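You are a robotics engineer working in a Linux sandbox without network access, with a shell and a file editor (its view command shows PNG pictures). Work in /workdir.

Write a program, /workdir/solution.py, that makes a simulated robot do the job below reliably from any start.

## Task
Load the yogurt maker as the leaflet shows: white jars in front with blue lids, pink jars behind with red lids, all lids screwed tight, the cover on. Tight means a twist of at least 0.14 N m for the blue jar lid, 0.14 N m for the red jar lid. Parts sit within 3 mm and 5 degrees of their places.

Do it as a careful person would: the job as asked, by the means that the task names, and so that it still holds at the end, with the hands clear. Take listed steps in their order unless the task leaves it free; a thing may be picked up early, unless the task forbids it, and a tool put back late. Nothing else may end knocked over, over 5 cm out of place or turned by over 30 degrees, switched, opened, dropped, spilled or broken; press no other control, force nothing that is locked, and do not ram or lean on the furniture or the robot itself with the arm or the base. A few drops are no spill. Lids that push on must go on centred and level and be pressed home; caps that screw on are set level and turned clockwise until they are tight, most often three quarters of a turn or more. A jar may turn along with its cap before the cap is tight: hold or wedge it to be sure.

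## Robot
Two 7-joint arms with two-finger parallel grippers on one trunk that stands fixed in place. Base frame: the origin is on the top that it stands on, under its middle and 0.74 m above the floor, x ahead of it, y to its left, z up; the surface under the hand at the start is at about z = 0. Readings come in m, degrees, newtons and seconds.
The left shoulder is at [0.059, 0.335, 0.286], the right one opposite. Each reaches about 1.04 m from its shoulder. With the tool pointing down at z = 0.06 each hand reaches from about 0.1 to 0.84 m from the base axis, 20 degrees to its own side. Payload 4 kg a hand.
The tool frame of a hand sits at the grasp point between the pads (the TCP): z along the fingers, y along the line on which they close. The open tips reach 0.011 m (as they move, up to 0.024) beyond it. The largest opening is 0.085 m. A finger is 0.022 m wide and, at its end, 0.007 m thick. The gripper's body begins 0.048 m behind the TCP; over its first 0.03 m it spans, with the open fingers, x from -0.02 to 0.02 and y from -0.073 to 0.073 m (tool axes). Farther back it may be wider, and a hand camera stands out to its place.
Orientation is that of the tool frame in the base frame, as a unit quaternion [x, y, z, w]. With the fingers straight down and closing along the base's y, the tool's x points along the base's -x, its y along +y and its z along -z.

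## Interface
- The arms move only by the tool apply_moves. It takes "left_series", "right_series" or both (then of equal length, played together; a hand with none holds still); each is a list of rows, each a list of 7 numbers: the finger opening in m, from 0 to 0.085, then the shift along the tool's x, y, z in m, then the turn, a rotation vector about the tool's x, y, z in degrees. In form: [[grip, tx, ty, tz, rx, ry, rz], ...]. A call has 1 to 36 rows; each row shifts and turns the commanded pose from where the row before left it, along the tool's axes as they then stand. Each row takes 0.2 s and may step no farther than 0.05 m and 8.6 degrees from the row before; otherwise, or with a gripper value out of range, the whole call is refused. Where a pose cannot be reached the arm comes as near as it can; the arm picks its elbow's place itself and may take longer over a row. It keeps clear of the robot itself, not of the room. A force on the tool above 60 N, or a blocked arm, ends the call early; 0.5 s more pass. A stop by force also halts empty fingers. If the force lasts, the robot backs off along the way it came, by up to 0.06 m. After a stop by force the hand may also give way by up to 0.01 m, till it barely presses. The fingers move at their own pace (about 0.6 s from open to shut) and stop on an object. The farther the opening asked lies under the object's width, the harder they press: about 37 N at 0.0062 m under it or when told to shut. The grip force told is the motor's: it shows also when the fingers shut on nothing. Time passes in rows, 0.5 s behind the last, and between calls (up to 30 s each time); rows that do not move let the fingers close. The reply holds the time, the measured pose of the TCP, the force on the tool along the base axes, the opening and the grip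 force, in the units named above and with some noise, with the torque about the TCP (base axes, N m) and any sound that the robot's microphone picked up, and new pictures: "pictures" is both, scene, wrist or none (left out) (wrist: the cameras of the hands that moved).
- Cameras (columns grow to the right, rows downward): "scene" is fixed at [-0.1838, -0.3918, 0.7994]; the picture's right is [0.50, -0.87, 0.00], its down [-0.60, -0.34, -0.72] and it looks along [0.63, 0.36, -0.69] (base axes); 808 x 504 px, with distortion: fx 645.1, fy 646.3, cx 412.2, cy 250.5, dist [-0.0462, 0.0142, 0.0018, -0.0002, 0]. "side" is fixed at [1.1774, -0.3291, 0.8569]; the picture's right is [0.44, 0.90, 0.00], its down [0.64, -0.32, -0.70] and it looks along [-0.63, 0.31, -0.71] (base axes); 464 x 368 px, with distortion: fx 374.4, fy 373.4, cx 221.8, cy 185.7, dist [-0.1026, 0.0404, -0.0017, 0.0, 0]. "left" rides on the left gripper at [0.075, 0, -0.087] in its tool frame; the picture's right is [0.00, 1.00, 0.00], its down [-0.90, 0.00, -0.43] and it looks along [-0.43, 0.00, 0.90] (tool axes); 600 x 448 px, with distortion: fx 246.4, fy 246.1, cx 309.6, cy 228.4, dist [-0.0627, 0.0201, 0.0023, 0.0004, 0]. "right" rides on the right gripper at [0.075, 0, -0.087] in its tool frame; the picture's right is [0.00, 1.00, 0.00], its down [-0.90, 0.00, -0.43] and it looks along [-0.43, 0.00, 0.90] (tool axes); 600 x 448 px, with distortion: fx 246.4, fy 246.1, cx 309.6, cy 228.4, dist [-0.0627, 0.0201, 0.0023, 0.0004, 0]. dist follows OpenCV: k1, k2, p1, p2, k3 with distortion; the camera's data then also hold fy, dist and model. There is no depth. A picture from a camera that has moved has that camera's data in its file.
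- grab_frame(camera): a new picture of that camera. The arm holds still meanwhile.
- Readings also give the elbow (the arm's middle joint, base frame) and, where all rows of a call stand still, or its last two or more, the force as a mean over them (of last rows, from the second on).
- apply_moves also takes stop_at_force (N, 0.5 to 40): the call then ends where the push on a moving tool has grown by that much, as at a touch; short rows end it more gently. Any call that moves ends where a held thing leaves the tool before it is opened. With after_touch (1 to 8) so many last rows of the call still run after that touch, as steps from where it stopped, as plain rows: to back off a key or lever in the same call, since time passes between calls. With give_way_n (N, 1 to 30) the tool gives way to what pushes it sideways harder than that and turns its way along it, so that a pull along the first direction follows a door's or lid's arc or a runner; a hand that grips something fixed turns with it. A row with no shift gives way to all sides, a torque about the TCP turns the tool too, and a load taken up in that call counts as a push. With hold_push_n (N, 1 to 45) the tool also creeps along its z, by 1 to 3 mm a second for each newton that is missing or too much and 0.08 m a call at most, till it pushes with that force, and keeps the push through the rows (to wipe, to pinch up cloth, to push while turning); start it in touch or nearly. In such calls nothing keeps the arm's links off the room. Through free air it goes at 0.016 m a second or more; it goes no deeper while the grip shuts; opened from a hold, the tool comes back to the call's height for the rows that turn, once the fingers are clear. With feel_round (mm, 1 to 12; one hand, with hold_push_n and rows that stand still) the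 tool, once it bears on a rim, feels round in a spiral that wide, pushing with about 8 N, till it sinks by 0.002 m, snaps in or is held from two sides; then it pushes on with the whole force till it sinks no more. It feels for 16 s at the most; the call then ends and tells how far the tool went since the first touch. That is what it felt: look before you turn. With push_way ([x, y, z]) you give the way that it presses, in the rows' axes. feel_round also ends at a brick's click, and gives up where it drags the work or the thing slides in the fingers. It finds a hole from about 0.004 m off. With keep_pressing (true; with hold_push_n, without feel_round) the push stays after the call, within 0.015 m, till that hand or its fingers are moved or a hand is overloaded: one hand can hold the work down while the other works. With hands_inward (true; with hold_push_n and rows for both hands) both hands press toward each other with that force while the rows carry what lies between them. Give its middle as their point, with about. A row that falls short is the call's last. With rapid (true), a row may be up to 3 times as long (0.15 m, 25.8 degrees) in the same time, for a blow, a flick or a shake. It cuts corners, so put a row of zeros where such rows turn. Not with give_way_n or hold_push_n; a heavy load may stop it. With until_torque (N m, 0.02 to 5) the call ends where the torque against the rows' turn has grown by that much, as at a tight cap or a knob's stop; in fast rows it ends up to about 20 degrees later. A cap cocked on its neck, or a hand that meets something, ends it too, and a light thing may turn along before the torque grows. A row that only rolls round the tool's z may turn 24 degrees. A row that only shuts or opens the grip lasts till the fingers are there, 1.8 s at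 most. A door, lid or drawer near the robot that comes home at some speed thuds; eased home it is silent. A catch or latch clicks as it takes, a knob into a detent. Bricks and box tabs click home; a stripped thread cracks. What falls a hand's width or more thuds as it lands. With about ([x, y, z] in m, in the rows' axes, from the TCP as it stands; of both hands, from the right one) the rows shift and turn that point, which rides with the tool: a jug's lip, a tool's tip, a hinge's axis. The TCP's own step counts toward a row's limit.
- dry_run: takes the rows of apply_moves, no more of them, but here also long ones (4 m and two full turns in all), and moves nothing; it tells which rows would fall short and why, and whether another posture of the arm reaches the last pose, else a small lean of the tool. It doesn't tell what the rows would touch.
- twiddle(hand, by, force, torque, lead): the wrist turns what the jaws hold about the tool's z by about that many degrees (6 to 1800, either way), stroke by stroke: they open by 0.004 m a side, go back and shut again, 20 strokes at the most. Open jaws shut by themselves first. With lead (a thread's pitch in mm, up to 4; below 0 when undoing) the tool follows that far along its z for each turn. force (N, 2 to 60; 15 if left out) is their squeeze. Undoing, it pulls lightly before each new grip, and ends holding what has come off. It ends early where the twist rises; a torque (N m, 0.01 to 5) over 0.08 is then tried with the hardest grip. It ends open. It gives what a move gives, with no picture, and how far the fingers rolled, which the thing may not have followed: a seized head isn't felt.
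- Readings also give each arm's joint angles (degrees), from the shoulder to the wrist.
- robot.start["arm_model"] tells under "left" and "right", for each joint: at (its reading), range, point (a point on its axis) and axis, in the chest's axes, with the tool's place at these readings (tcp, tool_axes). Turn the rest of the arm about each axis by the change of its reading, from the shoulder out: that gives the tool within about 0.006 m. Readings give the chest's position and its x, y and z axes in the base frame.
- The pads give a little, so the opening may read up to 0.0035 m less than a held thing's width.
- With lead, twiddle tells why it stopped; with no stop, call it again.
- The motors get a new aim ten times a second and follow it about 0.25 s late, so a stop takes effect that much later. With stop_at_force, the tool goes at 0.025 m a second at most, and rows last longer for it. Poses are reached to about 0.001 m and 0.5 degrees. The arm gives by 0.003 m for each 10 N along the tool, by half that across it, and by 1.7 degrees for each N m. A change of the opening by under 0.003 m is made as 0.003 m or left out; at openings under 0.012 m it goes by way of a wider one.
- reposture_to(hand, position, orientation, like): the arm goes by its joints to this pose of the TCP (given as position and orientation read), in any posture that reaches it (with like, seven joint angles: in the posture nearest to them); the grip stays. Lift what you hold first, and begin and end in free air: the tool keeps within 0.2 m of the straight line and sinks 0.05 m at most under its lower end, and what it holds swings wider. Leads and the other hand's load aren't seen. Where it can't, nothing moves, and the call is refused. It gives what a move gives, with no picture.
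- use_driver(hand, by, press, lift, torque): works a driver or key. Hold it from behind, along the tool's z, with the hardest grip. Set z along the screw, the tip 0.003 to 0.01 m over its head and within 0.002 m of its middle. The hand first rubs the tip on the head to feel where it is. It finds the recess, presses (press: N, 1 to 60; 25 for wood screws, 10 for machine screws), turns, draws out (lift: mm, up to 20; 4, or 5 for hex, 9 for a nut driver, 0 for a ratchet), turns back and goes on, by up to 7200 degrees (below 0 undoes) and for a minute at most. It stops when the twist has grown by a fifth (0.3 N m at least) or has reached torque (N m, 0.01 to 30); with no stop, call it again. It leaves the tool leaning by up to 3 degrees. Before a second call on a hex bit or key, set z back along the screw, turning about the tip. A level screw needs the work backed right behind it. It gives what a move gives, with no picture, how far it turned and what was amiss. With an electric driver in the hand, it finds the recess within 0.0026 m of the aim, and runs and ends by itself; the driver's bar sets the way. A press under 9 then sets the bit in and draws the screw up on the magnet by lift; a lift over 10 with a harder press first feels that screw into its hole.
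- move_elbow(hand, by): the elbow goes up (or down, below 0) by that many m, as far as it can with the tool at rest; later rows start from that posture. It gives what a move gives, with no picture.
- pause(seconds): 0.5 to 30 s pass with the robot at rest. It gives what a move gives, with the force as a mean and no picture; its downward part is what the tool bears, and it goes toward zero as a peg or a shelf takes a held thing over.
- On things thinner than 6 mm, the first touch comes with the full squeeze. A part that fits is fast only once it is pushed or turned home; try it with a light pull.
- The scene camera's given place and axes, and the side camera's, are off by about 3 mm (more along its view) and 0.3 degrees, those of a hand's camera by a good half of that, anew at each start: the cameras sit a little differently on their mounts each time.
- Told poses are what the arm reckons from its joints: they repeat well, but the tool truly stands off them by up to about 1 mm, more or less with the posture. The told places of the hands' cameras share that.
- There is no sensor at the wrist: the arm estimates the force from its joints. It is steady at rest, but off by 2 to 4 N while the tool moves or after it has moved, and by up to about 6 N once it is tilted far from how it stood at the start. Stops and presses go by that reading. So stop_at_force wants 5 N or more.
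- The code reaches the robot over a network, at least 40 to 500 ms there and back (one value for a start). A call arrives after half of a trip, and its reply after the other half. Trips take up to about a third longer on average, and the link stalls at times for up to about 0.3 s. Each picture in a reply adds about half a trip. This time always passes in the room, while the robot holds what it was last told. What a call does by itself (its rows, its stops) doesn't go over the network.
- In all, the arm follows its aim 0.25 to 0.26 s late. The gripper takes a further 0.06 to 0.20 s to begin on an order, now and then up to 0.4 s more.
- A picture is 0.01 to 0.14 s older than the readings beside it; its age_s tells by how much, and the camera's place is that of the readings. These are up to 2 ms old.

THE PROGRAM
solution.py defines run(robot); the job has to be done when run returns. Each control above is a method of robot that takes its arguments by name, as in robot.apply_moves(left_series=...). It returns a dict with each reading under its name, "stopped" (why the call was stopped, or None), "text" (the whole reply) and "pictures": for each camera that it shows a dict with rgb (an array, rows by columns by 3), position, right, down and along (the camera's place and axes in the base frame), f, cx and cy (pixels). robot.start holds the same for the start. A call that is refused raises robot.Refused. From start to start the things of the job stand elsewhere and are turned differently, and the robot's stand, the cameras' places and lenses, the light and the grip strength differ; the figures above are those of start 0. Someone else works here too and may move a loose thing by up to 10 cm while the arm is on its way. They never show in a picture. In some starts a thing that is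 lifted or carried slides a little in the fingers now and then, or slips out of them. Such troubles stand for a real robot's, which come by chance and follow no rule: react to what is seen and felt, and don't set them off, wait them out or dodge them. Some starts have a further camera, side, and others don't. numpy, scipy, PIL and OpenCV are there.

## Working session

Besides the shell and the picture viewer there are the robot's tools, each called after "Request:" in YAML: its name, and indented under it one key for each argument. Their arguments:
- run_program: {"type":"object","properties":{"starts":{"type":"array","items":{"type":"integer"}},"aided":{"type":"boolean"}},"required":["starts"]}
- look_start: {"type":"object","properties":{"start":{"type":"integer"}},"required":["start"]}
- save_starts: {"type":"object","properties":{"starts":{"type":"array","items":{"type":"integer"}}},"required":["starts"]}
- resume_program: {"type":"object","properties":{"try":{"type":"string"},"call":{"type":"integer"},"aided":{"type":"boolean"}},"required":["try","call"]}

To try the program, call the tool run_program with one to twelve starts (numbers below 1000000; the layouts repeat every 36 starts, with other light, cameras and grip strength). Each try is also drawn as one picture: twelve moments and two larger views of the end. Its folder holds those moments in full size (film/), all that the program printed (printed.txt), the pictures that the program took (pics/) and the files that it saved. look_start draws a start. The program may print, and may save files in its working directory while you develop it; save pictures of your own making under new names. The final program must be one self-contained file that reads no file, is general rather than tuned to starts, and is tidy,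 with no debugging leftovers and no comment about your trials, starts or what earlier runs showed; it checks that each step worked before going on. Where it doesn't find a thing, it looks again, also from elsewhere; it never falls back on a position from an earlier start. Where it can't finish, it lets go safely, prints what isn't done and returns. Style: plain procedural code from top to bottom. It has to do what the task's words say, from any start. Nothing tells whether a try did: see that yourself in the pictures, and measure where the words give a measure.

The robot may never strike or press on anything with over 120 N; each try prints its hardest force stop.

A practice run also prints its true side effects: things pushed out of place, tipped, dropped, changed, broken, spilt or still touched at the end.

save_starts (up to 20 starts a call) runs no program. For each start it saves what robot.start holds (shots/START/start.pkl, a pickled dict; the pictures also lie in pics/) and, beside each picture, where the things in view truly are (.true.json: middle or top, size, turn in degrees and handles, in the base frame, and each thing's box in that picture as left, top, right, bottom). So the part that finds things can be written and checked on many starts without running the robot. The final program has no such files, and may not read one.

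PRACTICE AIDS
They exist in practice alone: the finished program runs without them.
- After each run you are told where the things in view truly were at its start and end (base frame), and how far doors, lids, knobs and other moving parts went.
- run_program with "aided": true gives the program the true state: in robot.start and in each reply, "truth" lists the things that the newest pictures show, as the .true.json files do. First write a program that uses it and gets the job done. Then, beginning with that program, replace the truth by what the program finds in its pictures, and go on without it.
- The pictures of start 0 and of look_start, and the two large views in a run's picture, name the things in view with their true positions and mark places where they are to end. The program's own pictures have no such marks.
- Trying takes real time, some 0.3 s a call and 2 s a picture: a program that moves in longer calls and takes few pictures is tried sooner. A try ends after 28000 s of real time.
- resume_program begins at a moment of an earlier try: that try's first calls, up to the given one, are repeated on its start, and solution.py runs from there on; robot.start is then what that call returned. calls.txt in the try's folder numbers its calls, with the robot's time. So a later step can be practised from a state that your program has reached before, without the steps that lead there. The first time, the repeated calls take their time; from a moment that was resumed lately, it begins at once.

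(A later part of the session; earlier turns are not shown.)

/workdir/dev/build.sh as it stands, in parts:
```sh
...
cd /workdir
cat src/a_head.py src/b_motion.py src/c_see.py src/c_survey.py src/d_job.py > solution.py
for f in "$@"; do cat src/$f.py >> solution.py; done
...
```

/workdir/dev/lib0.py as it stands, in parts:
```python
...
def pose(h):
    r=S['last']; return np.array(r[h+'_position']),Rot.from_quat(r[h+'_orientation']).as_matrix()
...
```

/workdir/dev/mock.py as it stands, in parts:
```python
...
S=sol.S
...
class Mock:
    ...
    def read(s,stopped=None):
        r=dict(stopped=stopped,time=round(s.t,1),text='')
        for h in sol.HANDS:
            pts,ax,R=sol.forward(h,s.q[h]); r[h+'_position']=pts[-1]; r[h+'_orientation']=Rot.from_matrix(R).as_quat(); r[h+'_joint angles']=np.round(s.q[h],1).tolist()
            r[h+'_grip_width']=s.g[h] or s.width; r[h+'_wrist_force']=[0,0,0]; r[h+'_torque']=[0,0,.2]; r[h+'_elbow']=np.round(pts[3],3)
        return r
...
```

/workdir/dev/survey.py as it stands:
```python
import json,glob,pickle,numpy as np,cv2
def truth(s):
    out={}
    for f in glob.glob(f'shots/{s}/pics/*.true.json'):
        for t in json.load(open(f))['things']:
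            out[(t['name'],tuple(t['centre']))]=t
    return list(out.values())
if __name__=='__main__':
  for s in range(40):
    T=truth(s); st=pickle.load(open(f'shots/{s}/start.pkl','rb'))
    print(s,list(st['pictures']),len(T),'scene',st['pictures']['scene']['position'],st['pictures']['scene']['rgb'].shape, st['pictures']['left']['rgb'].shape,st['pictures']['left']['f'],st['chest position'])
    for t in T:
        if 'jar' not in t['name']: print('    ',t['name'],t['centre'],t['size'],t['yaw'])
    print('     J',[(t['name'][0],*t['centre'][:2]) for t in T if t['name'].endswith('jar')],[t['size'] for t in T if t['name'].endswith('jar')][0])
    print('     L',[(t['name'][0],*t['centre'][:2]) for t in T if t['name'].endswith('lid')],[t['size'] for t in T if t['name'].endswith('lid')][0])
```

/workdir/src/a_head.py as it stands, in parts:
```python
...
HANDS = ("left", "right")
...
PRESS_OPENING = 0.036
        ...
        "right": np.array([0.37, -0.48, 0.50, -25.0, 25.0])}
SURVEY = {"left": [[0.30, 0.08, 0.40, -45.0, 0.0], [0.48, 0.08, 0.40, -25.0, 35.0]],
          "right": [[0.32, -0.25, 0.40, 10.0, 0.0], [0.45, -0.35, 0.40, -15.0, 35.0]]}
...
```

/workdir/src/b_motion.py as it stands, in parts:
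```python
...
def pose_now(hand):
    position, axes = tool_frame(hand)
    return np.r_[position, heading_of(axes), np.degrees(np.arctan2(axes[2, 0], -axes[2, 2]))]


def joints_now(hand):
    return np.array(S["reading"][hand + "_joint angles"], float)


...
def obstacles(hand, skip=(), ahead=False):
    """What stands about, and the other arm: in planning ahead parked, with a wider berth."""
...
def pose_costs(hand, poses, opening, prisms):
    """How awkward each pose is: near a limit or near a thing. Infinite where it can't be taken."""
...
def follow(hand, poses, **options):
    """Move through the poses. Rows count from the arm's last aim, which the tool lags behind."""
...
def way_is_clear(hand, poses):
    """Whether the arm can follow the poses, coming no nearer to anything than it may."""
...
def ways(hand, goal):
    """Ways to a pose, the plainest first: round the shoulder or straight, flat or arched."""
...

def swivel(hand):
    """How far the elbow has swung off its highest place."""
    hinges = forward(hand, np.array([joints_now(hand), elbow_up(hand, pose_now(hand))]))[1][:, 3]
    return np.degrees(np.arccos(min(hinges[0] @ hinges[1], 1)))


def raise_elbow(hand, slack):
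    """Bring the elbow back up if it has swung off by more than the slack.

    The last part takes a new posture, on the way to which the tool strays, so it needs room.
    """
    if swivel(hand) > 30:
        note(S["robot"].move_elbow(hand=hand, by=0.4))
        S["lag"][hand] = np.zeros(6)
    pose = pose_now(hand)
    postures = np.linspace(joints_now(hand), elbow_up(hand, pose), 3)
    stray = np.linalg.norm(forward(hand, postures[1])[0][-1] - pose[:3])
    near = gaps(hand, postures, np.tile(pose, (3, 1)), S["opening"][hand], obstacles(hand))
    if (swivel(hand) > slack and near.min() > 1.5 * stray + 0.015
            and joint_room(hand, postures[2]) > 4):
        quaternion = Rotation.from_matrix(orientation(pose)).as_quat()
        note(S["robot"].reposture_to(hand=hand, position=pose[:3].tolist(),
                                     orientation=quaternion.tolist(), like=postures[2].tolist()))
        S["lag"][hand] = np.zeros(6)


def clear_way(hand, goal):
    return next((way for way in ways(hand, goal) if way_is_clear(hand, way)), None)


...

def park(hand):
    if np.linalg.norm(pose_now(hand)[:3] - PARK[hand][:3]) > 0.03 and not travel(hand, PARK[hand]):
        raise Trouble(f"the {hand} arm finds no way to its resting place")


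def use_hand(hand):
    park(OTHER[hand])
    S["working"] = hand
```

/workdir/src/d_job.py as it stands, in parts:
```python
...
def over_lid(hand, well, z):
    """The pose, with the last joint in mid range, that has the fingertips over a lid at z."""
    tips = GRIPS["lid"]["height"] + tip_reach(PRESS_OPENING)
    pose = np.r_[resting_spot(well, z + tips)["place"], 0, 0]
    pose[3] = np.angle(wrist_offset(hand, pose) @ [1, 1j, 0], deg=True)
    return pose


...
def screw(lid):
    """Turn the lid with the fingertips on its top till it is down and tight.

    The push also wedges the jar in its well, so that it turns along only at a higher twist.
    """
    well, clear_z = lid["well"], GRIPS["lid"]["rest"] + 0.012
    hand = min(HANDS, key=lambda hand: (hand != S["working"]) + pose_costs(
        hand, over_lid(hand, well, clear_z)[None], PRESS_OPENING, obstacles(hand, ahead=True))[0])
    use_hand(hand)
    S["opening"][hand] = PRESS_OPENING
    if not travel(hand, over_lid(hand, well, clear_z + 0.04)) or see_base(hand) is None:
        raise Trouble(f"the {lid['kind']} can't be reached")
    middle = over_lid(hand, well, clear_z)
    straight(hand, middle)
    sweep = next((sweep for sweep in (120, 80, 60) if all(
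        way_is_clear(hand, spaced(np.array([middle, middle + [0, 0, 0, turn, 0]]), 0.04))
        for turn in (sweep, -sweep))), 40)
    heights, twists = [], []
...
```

```bash
cd /workdir && python3 - <<'E'
p='src/b_motion.py'; t=open(p).read()
old=t[t.index('def swivel('):t.index('def raise_elbow(')]
t=t.replace(old,'')
t=t.replace("if swivel(hand) > 30:","if abs(joints_now(hand)[2]) > 35:").replace("if (swivel(hand) > slack and","if (abs(postures[0, 2]) > slack and")
t=t.replace("Bring the elbow back up if it has swung off by more than the slack.","Bring the elbow back up if the upper arm has rolled by more than the slack.")
old=t[t.index('def clear_way('):t.index('def park(')]
t=t.replace(old,'''def go_direct(hand, goal):
    """Take the plainest clear way to a pose. Tells whether the hand got there."""
    for slack in (18, 4):
        raise_elbow(hand, slack)
        for way in ways(hand, goal):
            if way_is_clear(hand, way):
                return follow(hand, way) and np.linalg.norm(pose_now(hand)[:3] - goal[:3]) < 0.015
    return False


def travel(hand, goal):
    """Go to a pose through free air, if need be by a high stop. Tells whether it got there."""
    if go_direct(hand, goal):
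        return True
    stop = pose_now(hand)
    stop[:2] += 0.2 * (STAGING[hand] - stop[:2])
    stop[2] = max(stop[2], 0.3)
    for stop in (stop, np.r_[STAGING[hand], 0.36, 0, goal[4]]):
        if not S["reading"]["stopped"] and go_direct(hand, stop) and go_direct(hand, goal):
            return True
    return False


''')
open(p,'w').write(t)
p='src/a_head.py'; t=open(p).read()
t=t.replace('SURVEY = {','STAGING = {"left": np.array([0.42, 0.08]), "right": np.array([0.42, -0.2])}\nSURVEY = {')
open(p,'w').write(t)
p='src/d_job.py'; t=open(p).read()
old=t[t.index('    hand = min(HANDS, key=lambda hand: (hand != S["working"]) + pose_costs('):t.index('    use_hand(hand)\n    S["opening"][hand] = PRESS')]
t=t.replace(old,'''    hand = min(HANDS, key=lambda hand: (hand != S["working"]) + pose_costs(
        hand, over_lid(hand, well, clear_z + 0.04)[None], PRESS_OPENING,
        obstacles(hand, ahead=True))[0])
''')
open(p,'w').write(t)
E
timeout 560 python3 dev/mock.py 2>&1 | cut -c1-330
```

```text
0 cpu 7 sim 804 calls 336 pics 71 rep 15 el 5 r0:2 r0:2 l0:3 r0:1 r30:4 r15:4 r0:2 r0:3 r0:4 r0:1 r0:2 r0:2 l30:7  
1 cpu 7 sim 829 calls 342 pics 71 rep 16 el 5 l0:3 l0:2 r0:3 l0:2 r0:1 r30:4 r0:2 l0:4 l0:6 l0:1 l0:2 r15:3 l45:9 ['no way left [ 0.53  0.08  0.19 -2.   45.  ]->[ 0.4   0.31  0.5  -4.   25.  ]'] Not done: the left arm finds no way to its resting place
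2 cpu 7 sim 809 calls 335 pics 71 rep 16 el 1 r0:2 l0:3 l0:3 r0:1 r0:2 r0:3 r0:2 r0:4 r0:5 r0:1 r0:2 l0:2 r0:2  
3 cpu 7 sim 821 calls 337 pics 71 rep 12 el 4 l0:3 l0:2 l0:4 l0:0 r15:3 r30:4 r15:4 r0:3 r0:5 r15:2 l0:1 r0:2 l45:9  
4 cpu 6 sim 829 calls 341 pics 71 rep 18 el 4 r0:3 r0:2 l0:3 l0:1 r0:2 r15:2 r0:2 r0:3 l0:5 l0:1 l0:1 r0:2 l30:6  
5 cpu 5 sim 545 calls 221 pics 56 rep 13 el 1 l0:3 l0:2 l0:2 l0:1 r15:4 r45:6 r15:4 r0:3 r0:4 r15:2 ['no way left [ 0.42  0.08  0.36 -0.    0.  ]->[ 7.000e-01  2.000e-02  1.700e-01 -2.618e+01  0.000e+00]'] Not done: the blue lid can't be reached
6 cpu 6 sim 808 calls 337 pics 71 rep 15 el 4 r0:2 r0:2 r0:3 r0:0 r0:0 r15:2 r0:2 r0:3 l0:5 l0:1 l0:1 r0:2 l30:6  
7 cpu 6 sim 812 calls 334 pics 71 rep 15 el 3 r0:2 r0:2 r0:3 r0:0 r0:0 r15:2 r0:3 l0:4 r15:6 r0:1 r0:1 r0:2 l15:4  
8 cpu 6 sim 823 calls 339 pics 71 rep 14 el 5 l0:3 l0:2 r0:4 l0:2 r0:3 r45:5 r0:3 r15:4 r0:5 r0:1 r0:2 r30:4 l45:8  
9 cpu 6 sim 823 calls 337 pics 71 rep 12 el 3 l0:3 l0:3 r15:4 r15:2 l15:6 r45:6 l0:3 l0:3 l0:4 l0:1 r0:2 r30:4 l45:9  
10 cpu 6 sim 815 calls 336 pics 71 rep 15 el 3 r0:3 r0:3 l0:4 l0:0 l0:0 r15:3 r0:2 r0:3 l0:5 l0:1 l0:1 r0:2 l0:2  
11 cpu 5 sim 820 calls 339 pics 71 rep 14 el 6 l0:3 l0:2 l0:3 l0:1 r15:3 r30:3 r0:3 l0:4 l0:4 l0:1 r0:2 r30:6 l45:11  
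12 cpu 6 sim 825 calls 339 pics 71 rep 14 el 5 l0:3 l0:2 l0:2 l0:1 r15:3 r45:7 r0:3 r0:3 l0:5 l0:1 r0:2 r15:3 l45:8 ['LIMIT left [ 83.  36.  67. 117. -71.  13.  36.] [0.569 0.086 0.213]'] 
13 cpu 6 sim 813 calls 336 pics 71 rep 15 el 4 l0:3 l0:2 l0:3 l15:2 l0:2 r15:3 r0:3 r0:4 r15:5 r0:1 r0:1 r0:1 l30:6  
14 cpu 6 sim 830 calls 342 pics 71 rep 16 el 4 r0:2 r0:3 l0:3 r0:1 r0:0 l0:2 r0:3 l0:4 r0:6 r0:2 l0:2 r0:4 r0:1  
15 cpu 5 sim 803 calls 335 pics 71 rep 13 el 4 r0:3 r0:2 r0:3 r0:0 r0:0 r30:5 r0:3 r0:3 l0:5 l0:1 r0:2 r15:2 l45:10  
16 cpu 6 sim 839 calls 339 pics 71 rep 12 el 3 l0:3 l0:2 r0:3 l0:1 r15:3 r30:5 r15:4 r0:3 r0:4 r15:2 r0:2 r0:1 l45:8  
17 cpu 6 sim 840 calls 340 pics 71 rep 15 el 2 r0:3 r0:2 r0:3 r0:1 l0:2 r-15:4 r0:2 r0:3 r0:4 l15:4 l0:3 l30:5 r0:2  
18 cpu 6 sim 821 calls 341 pics 71 rep 19 el 3 r0:3 l0:3 l0:4 l0:0 l0:0 r0:1 r0:2 r0:4 l0:5 l0:1 l0:1 r0:2 r30:6  
19 cpu 5 sim 815 calls 336 pics 71 rep 13 el 4 l0:3 l0:2 l0:2 l0:1 r15:3 r45:5 l0:3 l0:3 l0:5 l0:1 r0:2 r30:4 l45:10  
20 cpu 6 sim 814 calls 336 pics 71 rep 13 el 3 l0:3 l0:3 r0:3 l0:1 r0:1 r30:3 r0:3 r0:3 r0:4 r0:1 r0:1 r15:2 l30:6  
21 cpu 6 sim 830 calls 339 pics 71 rep 12 el 5 l0:3 l0:3 r0:3 l0:1 r15:3 r45:5 l0:3 l0:3 l0:4 l0:1 r0:2 r30:4 l45:9  
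22 cpu 6 sim 819 calls 339 pics 71 rep 15 el 6 r0:3 r0:3 r15:6 r0:0 r0:1 r30:4 l0:2 l0:3 r0:4 r0:1 r0:1 r0:1 l30:6  
23 cpu 7 sim 829 calls 341 pics 71 rep 20 el 2 r0:3 l0:3 l-15:5 r0:1 r0:0 l0:2 r0:3 r0:4 r-15:8 r0:1 r0:2 l0:2 r0:2  
24 cpu 6 sim 807 calls 331 pics 71 rep 11 el 2 l0:3 l0:3 l0:5 l0:1 r0:1 r45:5 r0:3 r0:3 l0:5 l0:1 r0:2 r15:3 l45:10  
25 cpu 6 sim 837 calls 343 pics 71 rep 19 el 4 l0:2 r0:3 r0:3 r0:1 r0:2 l0:2 l0:3 l0:3 r15:7 r0:1 l0:2 l0:2 r0:2  
26 cpu 6 sim 846 calls 343 pics 71 rep 14 el 5 l0:3 l0:2 r0:3 l0:2 r15:3 r45:8 l0:4 l0:3 l0:5 l0:1 r0:2 r0:1 l45:9  
27 cpu 6 sim 830 calls 344 pics 71 rep 19 el 5 l0:3 l0:2 l0:4 l0:0 r0:1 r30:4 l0:2 l0:3 r0:4 r0:1 r0:1 r0:1 l30:6  
28 cpu 5 sim 833 calls 340 pics 71 rep 16 el 3 l0:3 l0:2 l0:3 l0:0 r15:3 r45:6 l0:4 l0:3 l0:4 l0:1 r0:2 r30:4 l45:9  
29 cpu 7 sim 846 calls 343 pics 71 rep 18 el 5 l15:3 l0:2 l0:3 r-30:6 l15:7 l-15:6 l0:3 l0:3 r0:6 l0:2 l0:2 r-30:8 r0:2  
30 cpu 1 sim 159 calls 56 pics 36 rep 16 el 1  ['resurvey', 'resurvey'] Not done: the base and its front can't be made out
31 cpu 6 sim 834 calls 342 pics 71 rep 20 el 2 l0:3 r0:4 l-15:6 l0:0 r0:2 r0:1 r0:2 r0:3 r0:4 l0:2 l0:1 l15:4 r0:2  
32 cpu 8 sim 832 calls 342 pics 71 rep 16 el 7 r0:2 r0:2 l0:5 l0:0 l15:5 r-15:7 r0:3 r0:3 r15:6 l0:2 l0:2 l55:20 r0:2 ['LIMIT left [ 53.  -2. -12. 119.  -9.   8.  10.] [ 0.259 -0.15   0.386]', 'LIMIT left [ 40.  -1. -31. 119.  41.  11. -47.] [ 0.263 -0.143  0.38 ]', 'LIMIT left [ 35.  -0. -42. 119.  64.  19. -77.] [ 0.266 -0.136
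33 cpu 6 sim 855 calls 348 pics 71 rep 16 el 7 l0:3 l0:2 r0:3 l0:2 r15:3 r45:6 l0:3 l0:3 l0:4 l0:1 r0:2 r30:4 l45:9  
34 cpu 7 sim 832 calls 339 pics 71 rep 16 el 4 r0:3 r0:2 r0:3 r-15:4 l0:3 r-15:4 r0:2 r0:3 r0:4 r0:3 l0:3 r-30:10 r0:1  
35 cpu 6 sim 834 calls 340 pics 71 rep 17 el 2 l0:4 l0:2 r0:3 l0:2 r15:3 r45:6 l0:3 l0:3 l0:4 l0:1 l15:3 r0:2 l45:10  
```

```bash
cd /workdir; wc -l src/*.py dev/*.py; cat dev/build.sh; cat src/a_head.py src/b_motion.py
```

```text
    66 src/a_head.py
   457 src/b_motion.py
   252 src/c_see.py
   124 src/c_survey.py
    84 src/c_truth.py
   268 src/d_job.py
    92 src/log.py
    16 src/probe1.py
    20 dev/cam.py
    23 dev/data.py
    18 dev/drift.py
    49 dev/lib0.py
    96 dev/mock.py
    15 dev/mont.py
    15 dev/showlog.py
   755 dev/sol_tmp.py
    15 dev/survey.py
    34 dev/t1.py
    16 dev/t10.py
    12 dev/t11.py
    21 dev/t2.py
    15 dev/t3.py
    21 dev/t4.py
    37 dev/t5.py
    14 dev/t6.py
    32 dev/t7.py
    20 dev/t8.py
    12 dev/t9.py
    22 dev/threads.py
    17 dev/twist.py
    29 dev/vis.py
    17 dev/why.py
    20 dev/why8.py
  2704 total
#!/bin/bash
# build.sh [extra dev file]
cd /workdir
cat src/a_head.py src/b_motion.py src/c_see.py src/c_survey.py src/d_job.py > solution.py
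for f in "$@"; do cat src/$f.py >> solution.py; done
python3 -c "import ast;ast.parse(open('/workdir/solution.py').read())"
"""Load the yogurt maker in the leaflet's order.

Pink jars go into the back row and get red lids, white jars go into the front row and get
blue lids, and the cover goes on last. Everything is found with the hand cameras.

A pose is [x, y, z, heading, pitch]: the TCP's place, the direction in which the hand's
camera stands out, and how far the fingers lean from straight down toward that direction.
Lengths are in metres and angles in degrees.
"""
import cv2
import numpy as np
from scipy.spatial.transform import Rotation

HANDS = ("left", "right")
OTHER = {"left": "right", "right": "left"}

# The parts. A thing's place is the middle of its foot; the leaflet's is on its lower edge.
BASE_HALF = np.array([0.131, 0.093])
SIDES = np.array([[1, 0], [0, 1], [-1, 0], [0, -1]])
DECK_Z, RIM_Z, RIM_WIDTH = 0.048, 0.054, 0.0075
WELLS = np.array([[x, y] for y in (-0.038, 0.038) for x in (-0.076, 0.0, 0.076)])
FRONT_ROW, BACK_ROW = (0, 1, 2), (3, 4, 5)
WELL_RADIUS = 0.0296
COVER_HALF, COVER_HEIGHT = np.array([0.1225, 0.0845]), 0.056
HANDLE_HALF, HANDLE_TOP = np.array([0.030, 0.006]), 0.078
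LEAFLET_LENGTH, LEAFLET_HEIGHT, LEAFLET_LEAN = 0.42, 0.265, 0.151
YOGURT_RADIUS, YOGURT_Z = 0.024, (0.006, 0.0495)
THREAD_TURN, THREAD_DROP, TIGHT_TWIST = 450.0, 0.005, 0.14
COUNTS = {"leaflet": 1, "base": 1, "cover": 1,
          "red lid": 3, "blue lid": 3, "pink jar": 3, "white jar": 3}

# How each part is handled: its width and height, the opening on the way down and for letting
# go, the height of the fingertips over its foot, the height at which its foot is to rest, and
# how much higher it may seem to be there if it has slid in the fingers.
GRIPS = {
    "jar": dict(width=0.054, height=0.066, open=0.076, free=0.063, tips=0.035,
                rest=0.018, slide=0.022),
    "lid": dict(width=0.055, height=0.014, open=0.074, free=0.064, tips=0.003,
                rest=0.077, slide=0.012),
    "cover": dict(width=0.012, height=0.078, open=0.044, free=0.030, tips=0.060,
                  rest=0.047, slide=0.018),
}
PITCHES = (0, 15, 30, 45, 55, -15, -30)
CARRY_Z = 0.104
PRESS_OPENING = 0.036
PARK = {"left": np.array([0.40, 0.31, 0.50, -4.0, 25.0]),
        "right": np.array([0.37, -0.48, 0.50, -25.0, 25.0])}
STAGING = {"left": np.array([0.42, 0.08]), "right": np.array([0.42, -0.2])}
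SURVEY = {"left": [[0.30, 0.08, 0.40, -45.0, 0.0], [0.48, 0.08, 0.40, -25.0, 35.0]],
          "right": [[0.32, -0.25, 0.40, 10.0, 0.0], [0.45, -0.35, 0.40, -15.0, 35.0]]}
SURVEY_SHIFTS = ([0, 0, 0, 0, 0], [0.07, -0.07, -0.03, 25, 0], [-0.03, 0.03, 0.03, -25, 10])
CAMERA_PLACE = [0.075, 0, -0.087]

# The colours of the parts, and the stretch of the top that is searched for them.
COLOURS = ("red", "blue", "pink", "white", "clear", "dark")
CELL = 0.003
GRID = np.mgrid[-0.1:1.15:CELL, -0.8:0.55:CELL]

# What the program knows as it goes: the robot, its last reading, the things, what is held.
S = {}


class Trouble(Exception):
    """A step can't be finished."""


# ---------------------------------------------------------------- geometry

def spin(degrees, axis="z"):
    """Rotation matrices about one of the axes."""
    vector = np.multiply.outer(degrees, np.eye(3)["xyz".index(axis)])
    return Rotation.from_rotvec(vector, degrees=True).as_matrix()


def wrap(degrees, period=360.0):
    return (degrees + period / 2) % period - period / 2


def orientation(poses):
    return spin(poses[..., 3]) @ spin(-poses[..., 4], "y") @ np.diag([1.0, -1.0, -1.0])


def heading_of(axes):
    return np.degrees(np.arctan2(axes[..., 0, 1], -axes[..., 1, 1]))


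def at_height(poses, z):
    moved = np.array(poses, float)
    moved[..., 2] = z
    return moved


def to_world(thing, points):
    return thing["place"] + np.asarray(points) @ spin(thing["yaw"]).T


def shape_of(thing):
    return thing["kind"].split()[-1]


def found(kind):
    return [thing for thing in S["things"] if thing["kind"] == kind]


def resting_spot(well, z):
    """A place in a well or, with none, over the base's middle, and the base's yaw."""
    middle = (0, 0) if well is None else WELLS[well]
    return dict(place=to_world(S["base"], [*middle, z]), yaw=S["base"]["yaw"])


def in_well(well):
    return [thing for thing in S["things"] if well is not None and thing["well"] == well]


def tool_frame(hand):
    reading = S["reading"]
    return (np.array(reading[hand + "_position"]),
            Rotation.from_quat(reading[hand + "_orientation"]).as_matrix())


def pose_now(hand):
    position, axes = tool_frame(hand)
    return np.r_[position, heading_of(axes), np.degrees(np.arctan2(axes[2, 0], -axes[2, 2]))]


def joints_now(hand):
    return np.array(S["reading"][hand + "_joint angles"], float)


def tip_reach(opening):
    """How far the fingertips stand beyond the TCP."""
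    return np.interp(opening, [0.012, 0.03, 0.055, 0.07, 0.085],
                     [0.0248, 0.0239, 0.0206, 0.0168, 0.0114])


# ---------------------------------------------------------------- the arms

def read_arm(start, hand):
    """The arm's model in the base frame; its points end with the TCP."""
    model, chest = start["arm_model"][hand], np.array(start["chest axes"])
    axes = np.array(model["axis"]) @ chest
    axes /= np.linalg.norm(axes, axis=1, keepdims=True)
    points = np.array(model["point"] + [model["tcp"]]) @ chest + start["chest position"]
    return dict(at=np.array(model["at"]), range=np.array(model["range"]), axes=axes,
                cross=np.cross(np.eye(3), axes[:, None]), points=points,
                tool=(np.array(model["tool_axes"]) @ chest).T, shoulder=points[1],
                links=np.linalg.norm(np.diff(points[1::2], axis=0), axis=1))


def forward(hand, joints):
    """The joints' points with the TCP, the joints' axes, and the tool's axes."""
    arm = S["arms"][hand]
    angles = np.radians(joints - arm["at"])[..., None, None]
    steps = (np.eye(3) + np.sin(angles) * arm["cross"]
             + (1 - np.cos(angles)) * (arm["cross"] @ arm["cross"]))
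    turn = np.broadcast_to(np.eye(3), joints.shape[:-1] + (3, 3))
    points, axes = [turn @ arm["points"][0]], []
    for i in range(7):
        axes.append(turn @ arm["axes"][i])
        turn = turn @ steps[..., i, :, :]
        points.append(points[-1] + turn @ (arm["points"][i + 1] - arm["points"][i]))
    return np.stack(points, -2), np.stack(axes, -2), turn @ arm["tool"]


def wrist_offset(hand, poses):
    """The wrist's place as seen from the shoulder."""
    arm = S["arms"][hand]
    return poses[..., :3] - arm["links"][2] * orientation(poses)[..., 2] - arm["shoulder"]


def elbow_up(hand, poses):
    """Joint angles that reach the poses with the elbow straight up."""
    upper, fore, _ = S["arms"][hand]["links"]
    x, y, z = np.moveaxis(wrist_offset(hand, poses), -1, 0)
    span = np.sqrt(x * x + y * y + z * z)
    bend = np.arccos(np.clip((span ** 2 - upper ** 2 - fore ** 2) / (2 * upper * fore), -1, 1))
    lean = np.arccos(z / span) - np.arctan2(fore * np.sin(bend), upper + fore * np.cos(bend))
    swing, lean, bend = np.degrees([np.arctan2(y, x), lean, bend])
    _, axes, tool = forward(hand, np.zeros(7))
    forearm = spin(swing) @ spin(lean + bend, "y")
    rest = np.swapaxes(forearm, -1, -2) @ orientation(poses) @ tool.T
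    side = np.where(rest[..., 0, 2] < 0, -1, 1)
    wrist = np.degrees([np.arctan2(side * rest[..., 1, 2], side * rest[..., 0, 2]),
                        side * np.arccos(np.clip(rest[..., 2, 2], -1, 1)),
                        np.arctan2(side * rest[..., 2, 1], -side * rest[..., 2, 0])])
    senses = np.sign(axes[:, 1] + axes[:, 2])
    return np.stack([swing, lean, 0 * swing, bend, *wrist], -1) * senses


def track(hand, joints, poses):
    """The joint angles with which the arm will follow the poses."""
    followed = []
    for position, wanted in zip(poses[:, :3], orientation(poses)):
        for _ in range(2):
            points, axes, tool = forward(hand, joints)
            error = np.r_[position - points[-1], np.cross(tool.T, wanted.T).sum(0) / 2]
            rates = np.hstack([np.cross(axes, points[-1] - points[:-1]), axes])
            step = rates @ np.linalg.solve(rates.T @ rates + 1e-5 * np.eye(6), error)
            joints = joints + np.degrees(step)
        followed.append(joints)
    return np.array(followed)


def joint_room(hand, joints):
    """Degrees left to the nearest limit; a stretched elbow counts as one."""
    low, high = S["arms"][hand]["range"].T
    room = np.minimum(joints - low, high - joints).min(-1)
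    return np.minimum(room, joints[..., 3] - 8)


# ---------------------------------------------------------------- keeping clear

def hand_boxes(opening):
    """Boxes (low and high corner, tool frame) round the fingers, the body and the camera."""
    tip, inner = tip_reach(opening), opening / 2
    finger = np.array([
        [[-0.011, inner, tip - 0.006], [0.011, inner + 0.007, tip]],
        [[-0.0135, inner, tip - 0.038], [0.0135, inner + 0.014, tip - 0.006]],
        [[-0.02, inner, -0.088], [0.02, min(inner + 0.036, 0.075), tip - 0.038]]])
    body = [[[-0.02, -0.06, -0.095], [0.02, 0.06, -0.048]],
            [[-0.058, -0.02, -0.125], [-0.03, 0.02, -0.083]],
            [[0.062, -0.015, -0.118], [0.10, 0.015, -0.083]],
            [[0.04, -0.047, -0.175], [0.075, 0.047, -0.14]]]
    return np.concatenate([finger, finger * [1, -1, 1], body])


def box_edges(low, high, spacing):
    """Points along the edges of a box."""
    counts = np.ceil(np.abs(np.subtract(high, low)) / spacing).astype(int) + 1
    shares = np.stack(np.meshgrid(*[np.linspace(0, 1, n) for n in counts]), -1).reshape(-1, 3)
    return low + shares[(shares % 1 == 0).sum(1) >= 2] * np.subtract(high, low)


def circle(radius, z, count):
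    angles = np.linspace(0, 2 * np.pi, count, endpoint=False)
    return np.c_[radius * np.cos(angles), radius * np.sin(angles), np.full(count, z)]


def body_points(shape):
    """Points round the foot and the top of a part."""
    if shape == "base":
        return box_edges(np.r_[-BASE_HALF, 0], np.r_[BASE_HALF, RIM_Z], 0.05)
    if shape == "cover":
        return box_edges(np.r_[-COVER_HALF, 0], np.r_[COVER_HALF, COVER_HEIGHT], 0.025)
    grip = GRIPS[shape]
    return np.vstack([circle(grip["width"] / 2, z, 16) for z in (0, grip["height"])])


def load_points(hand):
    """Points round what the hand holds, in the tool frame, allowing for it to slide down."""
    held = S["held"]
    if held is None or held["hand"] != hand:
        return np.zeros((0, 3))
    points = body_points(shape_of(held["thing"]))
    points[points[:, 2] == 0, 2] = -0.01
    return held["offset"] + points @ held["axes"].T


def prism(middle, half, radius=0.0, axes=np.eye(3), margin=0.0):
    """An obstacle: a box whose cross-section is grown by a radius."""
    return np.r_[middle, half, radius, margin, axes.ravel()]


def rod(start, end, radius, margin=0.015):
    along = np.subtract(end, start)
    axes = Rotation.align_vectors([along], [[0, 0, 1]])[0].as_matrix()
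    half = [0, 0, np.linalg.norm(along) / 2 + radius]
    return prism(start + along / 2, half, radius, axes, margin)


def thing_prisms(thing):
    shape, axes = shape_of(thing), spin(thing["yaw"])
    if shape == "leaflet":
        slope = axes @ spin(-np.degrees(np.arctan2(LEAFLET_LEAN, LEAFLET_HEIGHT)), "x")
        half = np.array([LEAFLET_LENGTH / 2, 0.05, np.hypot(LEAFLET_LEAN, LEAFLET_HEIGHT) / 2])
        return [prism(thing["place"] + slope @ (half * [0, 1, 1]), half, 0, slope, 0.015)]
    if shape == "base":
        rims = [prism(to_world(thing, [*(side * (BASE_HALF - RIM_WIDTH / 2)), 0]),
                      [*np.where(side, RIM_WIDTH / 2, BASE_HALF), RIM_Z], 0, axes)
                for side in SIDES]
        return [prism(thing["place"], [*BASE_HALF, DECK_Z], 0, axes), *rims]
    if shape == "cover":
        return [prism(to_world(thing, [0, 0, top / 2]), [*half, top / 2], 0, axes)
                for half, top in ((COVER_HALF, COVER_HEIGHT), (HANDLE_HALF, HANDLE_TOP))]
    half = [0, 0, GRIPS[shape]["height"] / 2]
    return [prism(thing["place"] + half, half, GRIPS[shape]["width"] / 2)]


def standing_prisms(skip=()):
    """The camera mast, the arms' columns, and the things that aren't skipped."""
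    prisms = [prism([0, 0, 0], [0, 0, 0.09], 0.052, margin=0.01),
              prism([-0.02, 0, 0.1], [0.095, 0.028, 0.01], margin=0.01),
              rod([-0.005, 0, 0.11], [-0.19, 0, 0.85], 0.02)]
    prisms += [prism(arm["shoulder"] * [1, 1, 0], [0, 0, 0.33], 0.05, margin=0.015)
               for arm in S["arms"].values()]
    held = [S["held"]["thing"]] if S["held"] else []
    for thing in S["things"]:
        if not any(thing is skipped for skipped in [*skip, *held]):
            prisms += thing_prisms(thing)
    return prisms


def obstacles(hand, skip=(), ahead=False):
    """What stands about, and the other arm: in planning ahead parked, with a wider berth."""
    other = OTHER[hand]
    points, _, tool = forward(other, elbow_up(other, PARK[other]) if ahead else joints_now(other))
    berth = 0.03 if ahead else 0.012
    return standing_prisms(skip) + [
        rod(points[1], points[3], 0.06, berth), rod(points[3], points[5], 0.055, berth),
        rod(points[5], points[7] - 0.1 * tool[:, 2], 0.05, berth),
        prism(points[7] + tool @ [0.02, 0, -0.075], [0.08, 0.075, 0.1], 0, tool, berth)]


def distances(points, row):
    """How far the points are from an obstacle, less its margin."""
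    beyond = np.maximum(np.abs((points - row[:3]) @ row[8:].reshape(3, 3)) - row[3:6], 0)
    sideways = np.maximum(np.hypot(beyond[..., 0], beyond[..., 1]) - row[6], 0)
    return np.hypot(sideways, beyond[..., 2]) - row[7]


def gaps(hand, joints, poses, opening, prisms, loaded=True):
    """For each pose and obstacle, its distance from the arm, the hand and the hand's load."""
    local = [box_edges(low, high, 0.016) for low, high in hand_boxes(opening)]
    local = np.vstack(local + [load_points(hand)] * loaded)
    axes = orientation(poses)
    points = poses[:, None, :3] + local @ np.swapaxes(axes, 1, 2)
    chain = forward(hand, joints)[0]
    shoulder, elbow, wrist = chain[:, 1], chain[:, 3], chain[:, 5]
    links = [np.linspace(shoulder, elbow, 9, axis=1)[:, 4:], np.linspace(elbow, wrist, 7, axis=1),
             np.linspace(wrist, poses[:, :3] - 0.14 * axes[..., 2], 5, axis=1)]
    radii = np.r_[np.zeros(len(local)), [0.06] * 6, [0.052] * 7, [0.046] * 4]
    points = np.concatenate([points] + links, 1)
    return np.array([(distances(points, row) - radii).min(1) for row in prisms]).T


def pose_costs(hand, poses, opening, prisms):
    """How awkward each pose is: near a limit or near a thing. Infinite where it can't be taken."""
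    joints = elbow_up(hand, poses)
    room = joint_room(hand, joints)
    costs = np.full(len(poses), np.inf)
    able = np.flatnonzero(room > 4)
    if len(able):
        joints = joints[able]
        near = gaps(hand, joints, poses[able], opening, prisms, loaded=False)
        sideways = np.sin(np.radians(joints[:, 4:6])).prod(1)
        costs[able] = (4 * np.exp(-np.maximum(near, 0) / 0.005).sum(1)
                       + 4 * np.exp(-room[able] / 8) + (joints[:, 6] / 140) ** 2
                       + 4 * sideways ** 2 + np.where(near.min(1) < 0.002, np.inf, 0))
    return costs


# ---------------------------------------------------------------- moving

def note(reading):
    """Keep the newest reading, and let a held thing go along with its hand."""
    S["reading"] = reading
    if S["held"]:
        held = S["held"]
        position, axes = tool_frame(held["hand"])
        turned = axes @ held["axes"]
        held["thing"]["place"] = position + axes @ held["offset"]
        held["thing"]["yaw"] = np.degrees(np.arctan2(turned[1, 0], turned[0, 0]))
    return reading


def play(hand, rows, **options):
    """Run rows of shifts and turns. Tells whether they ran to their end."""
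    rows = [[S["opening"][hand], *map(float, row)] for row in rows]
    S["lag"][hand] = np.zeros(6)
    for first in range(0, len(rows), 36):
        series = {hand + "_series": rows[first:first + 36]}
        if note(S["robot"].apply_moves(**series, **options))["stopped"]:
            return False
    return True


def rows_through(hand, poses):
    """The rows that lead from where the tool stands through the poses."""
    position, axes = tool_frame(hand)
    positions = np.vstack([position, poses[:, :3]])
    frames = np.concatenate([[axes], orientation(poses)])
    back = np.swapaxes(frames[:-1], 1, 2)
    shifts = (back @ np.diff(positions, axis=0)[..., None])[..., 0]
    return np.hstack([shifts, Rotation.from_matrix(back @ frames[1:]).as_rotvec(degrees=True)])


def follow(hand, poses, **options):
    """Move through the poses. Rows count from the arm's last aim, which the tool lags behind."""
    rows = rows_through(hand, poses)
    rows[0] -= S["lag"][hand]
    done = play(hand, rows, **options)
    lag = rows_through(hand, poses[-1:])[0]
    if done and np.linalg.norm(lag[:3]) < 0.002 and np.linalg.norm(lag[3:]) < 1:
        S["lag"][hand] = 0.7 * lag
    return done


def spaced(poses, step):
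    """The same way in steps that fit a row, without its first pose."""
    moves = np.diff(poses, axis=0)
    lengths = np.maximum(np.linalg.norm(moves[:, :3], axis=1) / step,
                         np.hypot(moves[:, 3], moves[:, 4]) / 7.5)
    along = np.r_[0, np.cumsum(lengths + 1e-9)]
    marks = np.linspace(0, along[-1], int(np.ceil(along[-1])) + 1)[1:]
    return np.stack([np.interp(marks, along, column) for column in poses.T], 1)


def straight(hand, goal, step=0.03, **options):
    """A short move in a straight line."""
    start, goal = pose_now(hand), np.array(goal, float)
    goal[3] = start[3] + wrap(goal[3] - start[3])
    return follow(hand, spaced(np.array([start, goal]), step), **options)


def rise_to(hand, z):
    """Go straight up. Fingers that spring back from a push end a call early, so try again."""
    for _ in range(6):
        if straight(hand, at_height(pose_now(hand), z), 0.02):
            return
    raise Trouble(f"the {hand} hand is stuck")


def set_opening(hand, opening):
    """Move the fingers and give the width that they come to."""
    if opening != S["opening"][hand]:
        S["opening"][hand] = opening
        play(hand, np.zeros((2, 6)))
    return S["reading"][hand + "_grip_width"]


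def way_is_clear(hand, poses):
    """Whether the arm can follow the poses, coming no nearer to anything than it may."""
    reach = S["arms"][hand]["links"][:2].sum() - 0.003
    if np.linalg.norm(wrist_offset(hand, poses), axis=1).max() > reach:
        return False
    followed = np.vstack([joints_now(hand), track(hand, joints_now(hand), poses)])
    room = joint_room(hand, followed)
    if room.min() < min(3, room[0] - 0.5) or abs(followed[-1, 4]) > 100:
        return False
    for leaflet in found("leaflet"):
        # The wall is behind the leaflet: the elbow keeps in front of it, or near its shoulder.
        chain = forward(hand, followed)[0] - leaflet["place"]
        shoulder, elbow = (chain[:, [1, 3]] @ spin(leaflet["yaw"])[:, 1]).T
        if elbow.max() > max(0.1, shoulder[0] + 0.055, elbow[0] + 0.01):
            return False
    near = gaps(hand, followed, np.vstack([pose_now(hand), poses]), S["opening"][hand],
                obstacles(hand))
    ends = np.minimum(near[0], np.maximum(near[-1], 0.003))
    return bool((near >= np.minimum(0.004, ends - 0.002)).all())


def ways(hand, goal):
    """Ways to a pose, the plainest first: round the shoulder or straight, flat or arched."""
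    start, goal = pose_now(hand), np.array(goal, float)
    shares = np.linspace(0, 1, 41)
    postures = np.linspace(joints_now(hand), elbow_up(hand, goal), len(shares))
    headings = np.unwrap(heading_of(forward(hand, postures)[2]), period=360)
    unwound = start[3] + headings[-1] - headings[0]
    goal[3] = unwound + wrap(goal[3] - unwound)
    line = np.linspace(start, goal, len(shares))
    wrist = wrist_offset(hand, line) @ [1, 1j, 0]
    bow = wrist[0] * (wrist[-1] / wrist[0]) ** shares - wrist
    arch = np.minimum(1, 5 * np.minimum(shares, 1 - shares))
    for rise in (0.0, 0.03, 0.08, 0.16, 0.25):
        for curve in (1.0, 0.0, 2.5, -2.0):
            way = line.copy()
            way[:, :3] += np.c_[curve * bow.real, curve * bow.imag, rise * arch]
            yield spaced(way, 0.03 if S["held"] else 0.04)


def raise_elbow(hand, slack):
    """Bring the elbow back up if the upper arm has rolled by more than the slack.

    The last part takes a new posture, on the way to which the tool strays, so it needs room.
    """
    if abs(joints_now(hand)[2]) > 35:
        note(S["robot"].move_elbow(hand=hand, by=0.4))
        S["lag"][hand] = np.zeros(6)
    pose = pose_now(hand)
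    postures = np.linspace(joints_now(hand), elbow_up(hand, pose), 3)
    stray = np.linalg.norm(forward(hand, postures[1])[0][-1] - pose[:3])
    near = gaps(hand, postures, np.tile(pose, (3, 1)), S["opening"][hand], obstacles(hand))
    if (abs(postures[0, 2]) > slack and near.min() > 1.5 * stray + 0.015
            and joint_room(hand, postures[2]) > 4):
        quaternion = Rotation.from_matrix(orientation(pose)).as_quat()
        note(S["robot"].reposture_to(hand=hand, position=pose[:3].tolist(),
                                     orientation=quaternion.tolist(), like=postures[2].tolist()))
        S["lag"][hand] = np.zeros(6)


def go_direct(hand, goal):
    """Take the plainest clear way to a pose. Tells whether the hand got there."""
    for slack in (18, 4):
        raise_elbow(hand, slack)
        for way in ways(hand, goal):
            if way_is_clear(hand, way):
                return follow(hand, way) and np.linalg.norm(pose_now(hand)[:3] - goal[:3]) < 0.015
    return False


def travel(hand, goal):
    """Go to a pose through free air, if need be by a high stop. Tells whether it got there."""
    if go_direct(hand, goal):
        return True
    stop = pose_now(hand)
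    stop[:2] += 0.2 * (STAGING[hand] - stop[:2])
    stop[2] = max(stop[2], 0.3)
    for stop in (stop, np.r_[STAGING[hand], 0.36, 0, goal[4]]):
        if not S["reading"]["stopped"] and go_direct(hand, stop) and go_direct(hand, goal):
            return True
    return False


def park(hand):
    if np.linalg.norm(pose_now(hand)[:3] - PARK[hand][:3]) > 0.03 and not travel(hand, PARK[hand]):
        raise Trouble(f"the {hand} arm finds no way to its resting place")


def use_hand(hand):
    park(OTHER[hand])
    S["working"] = hand
```

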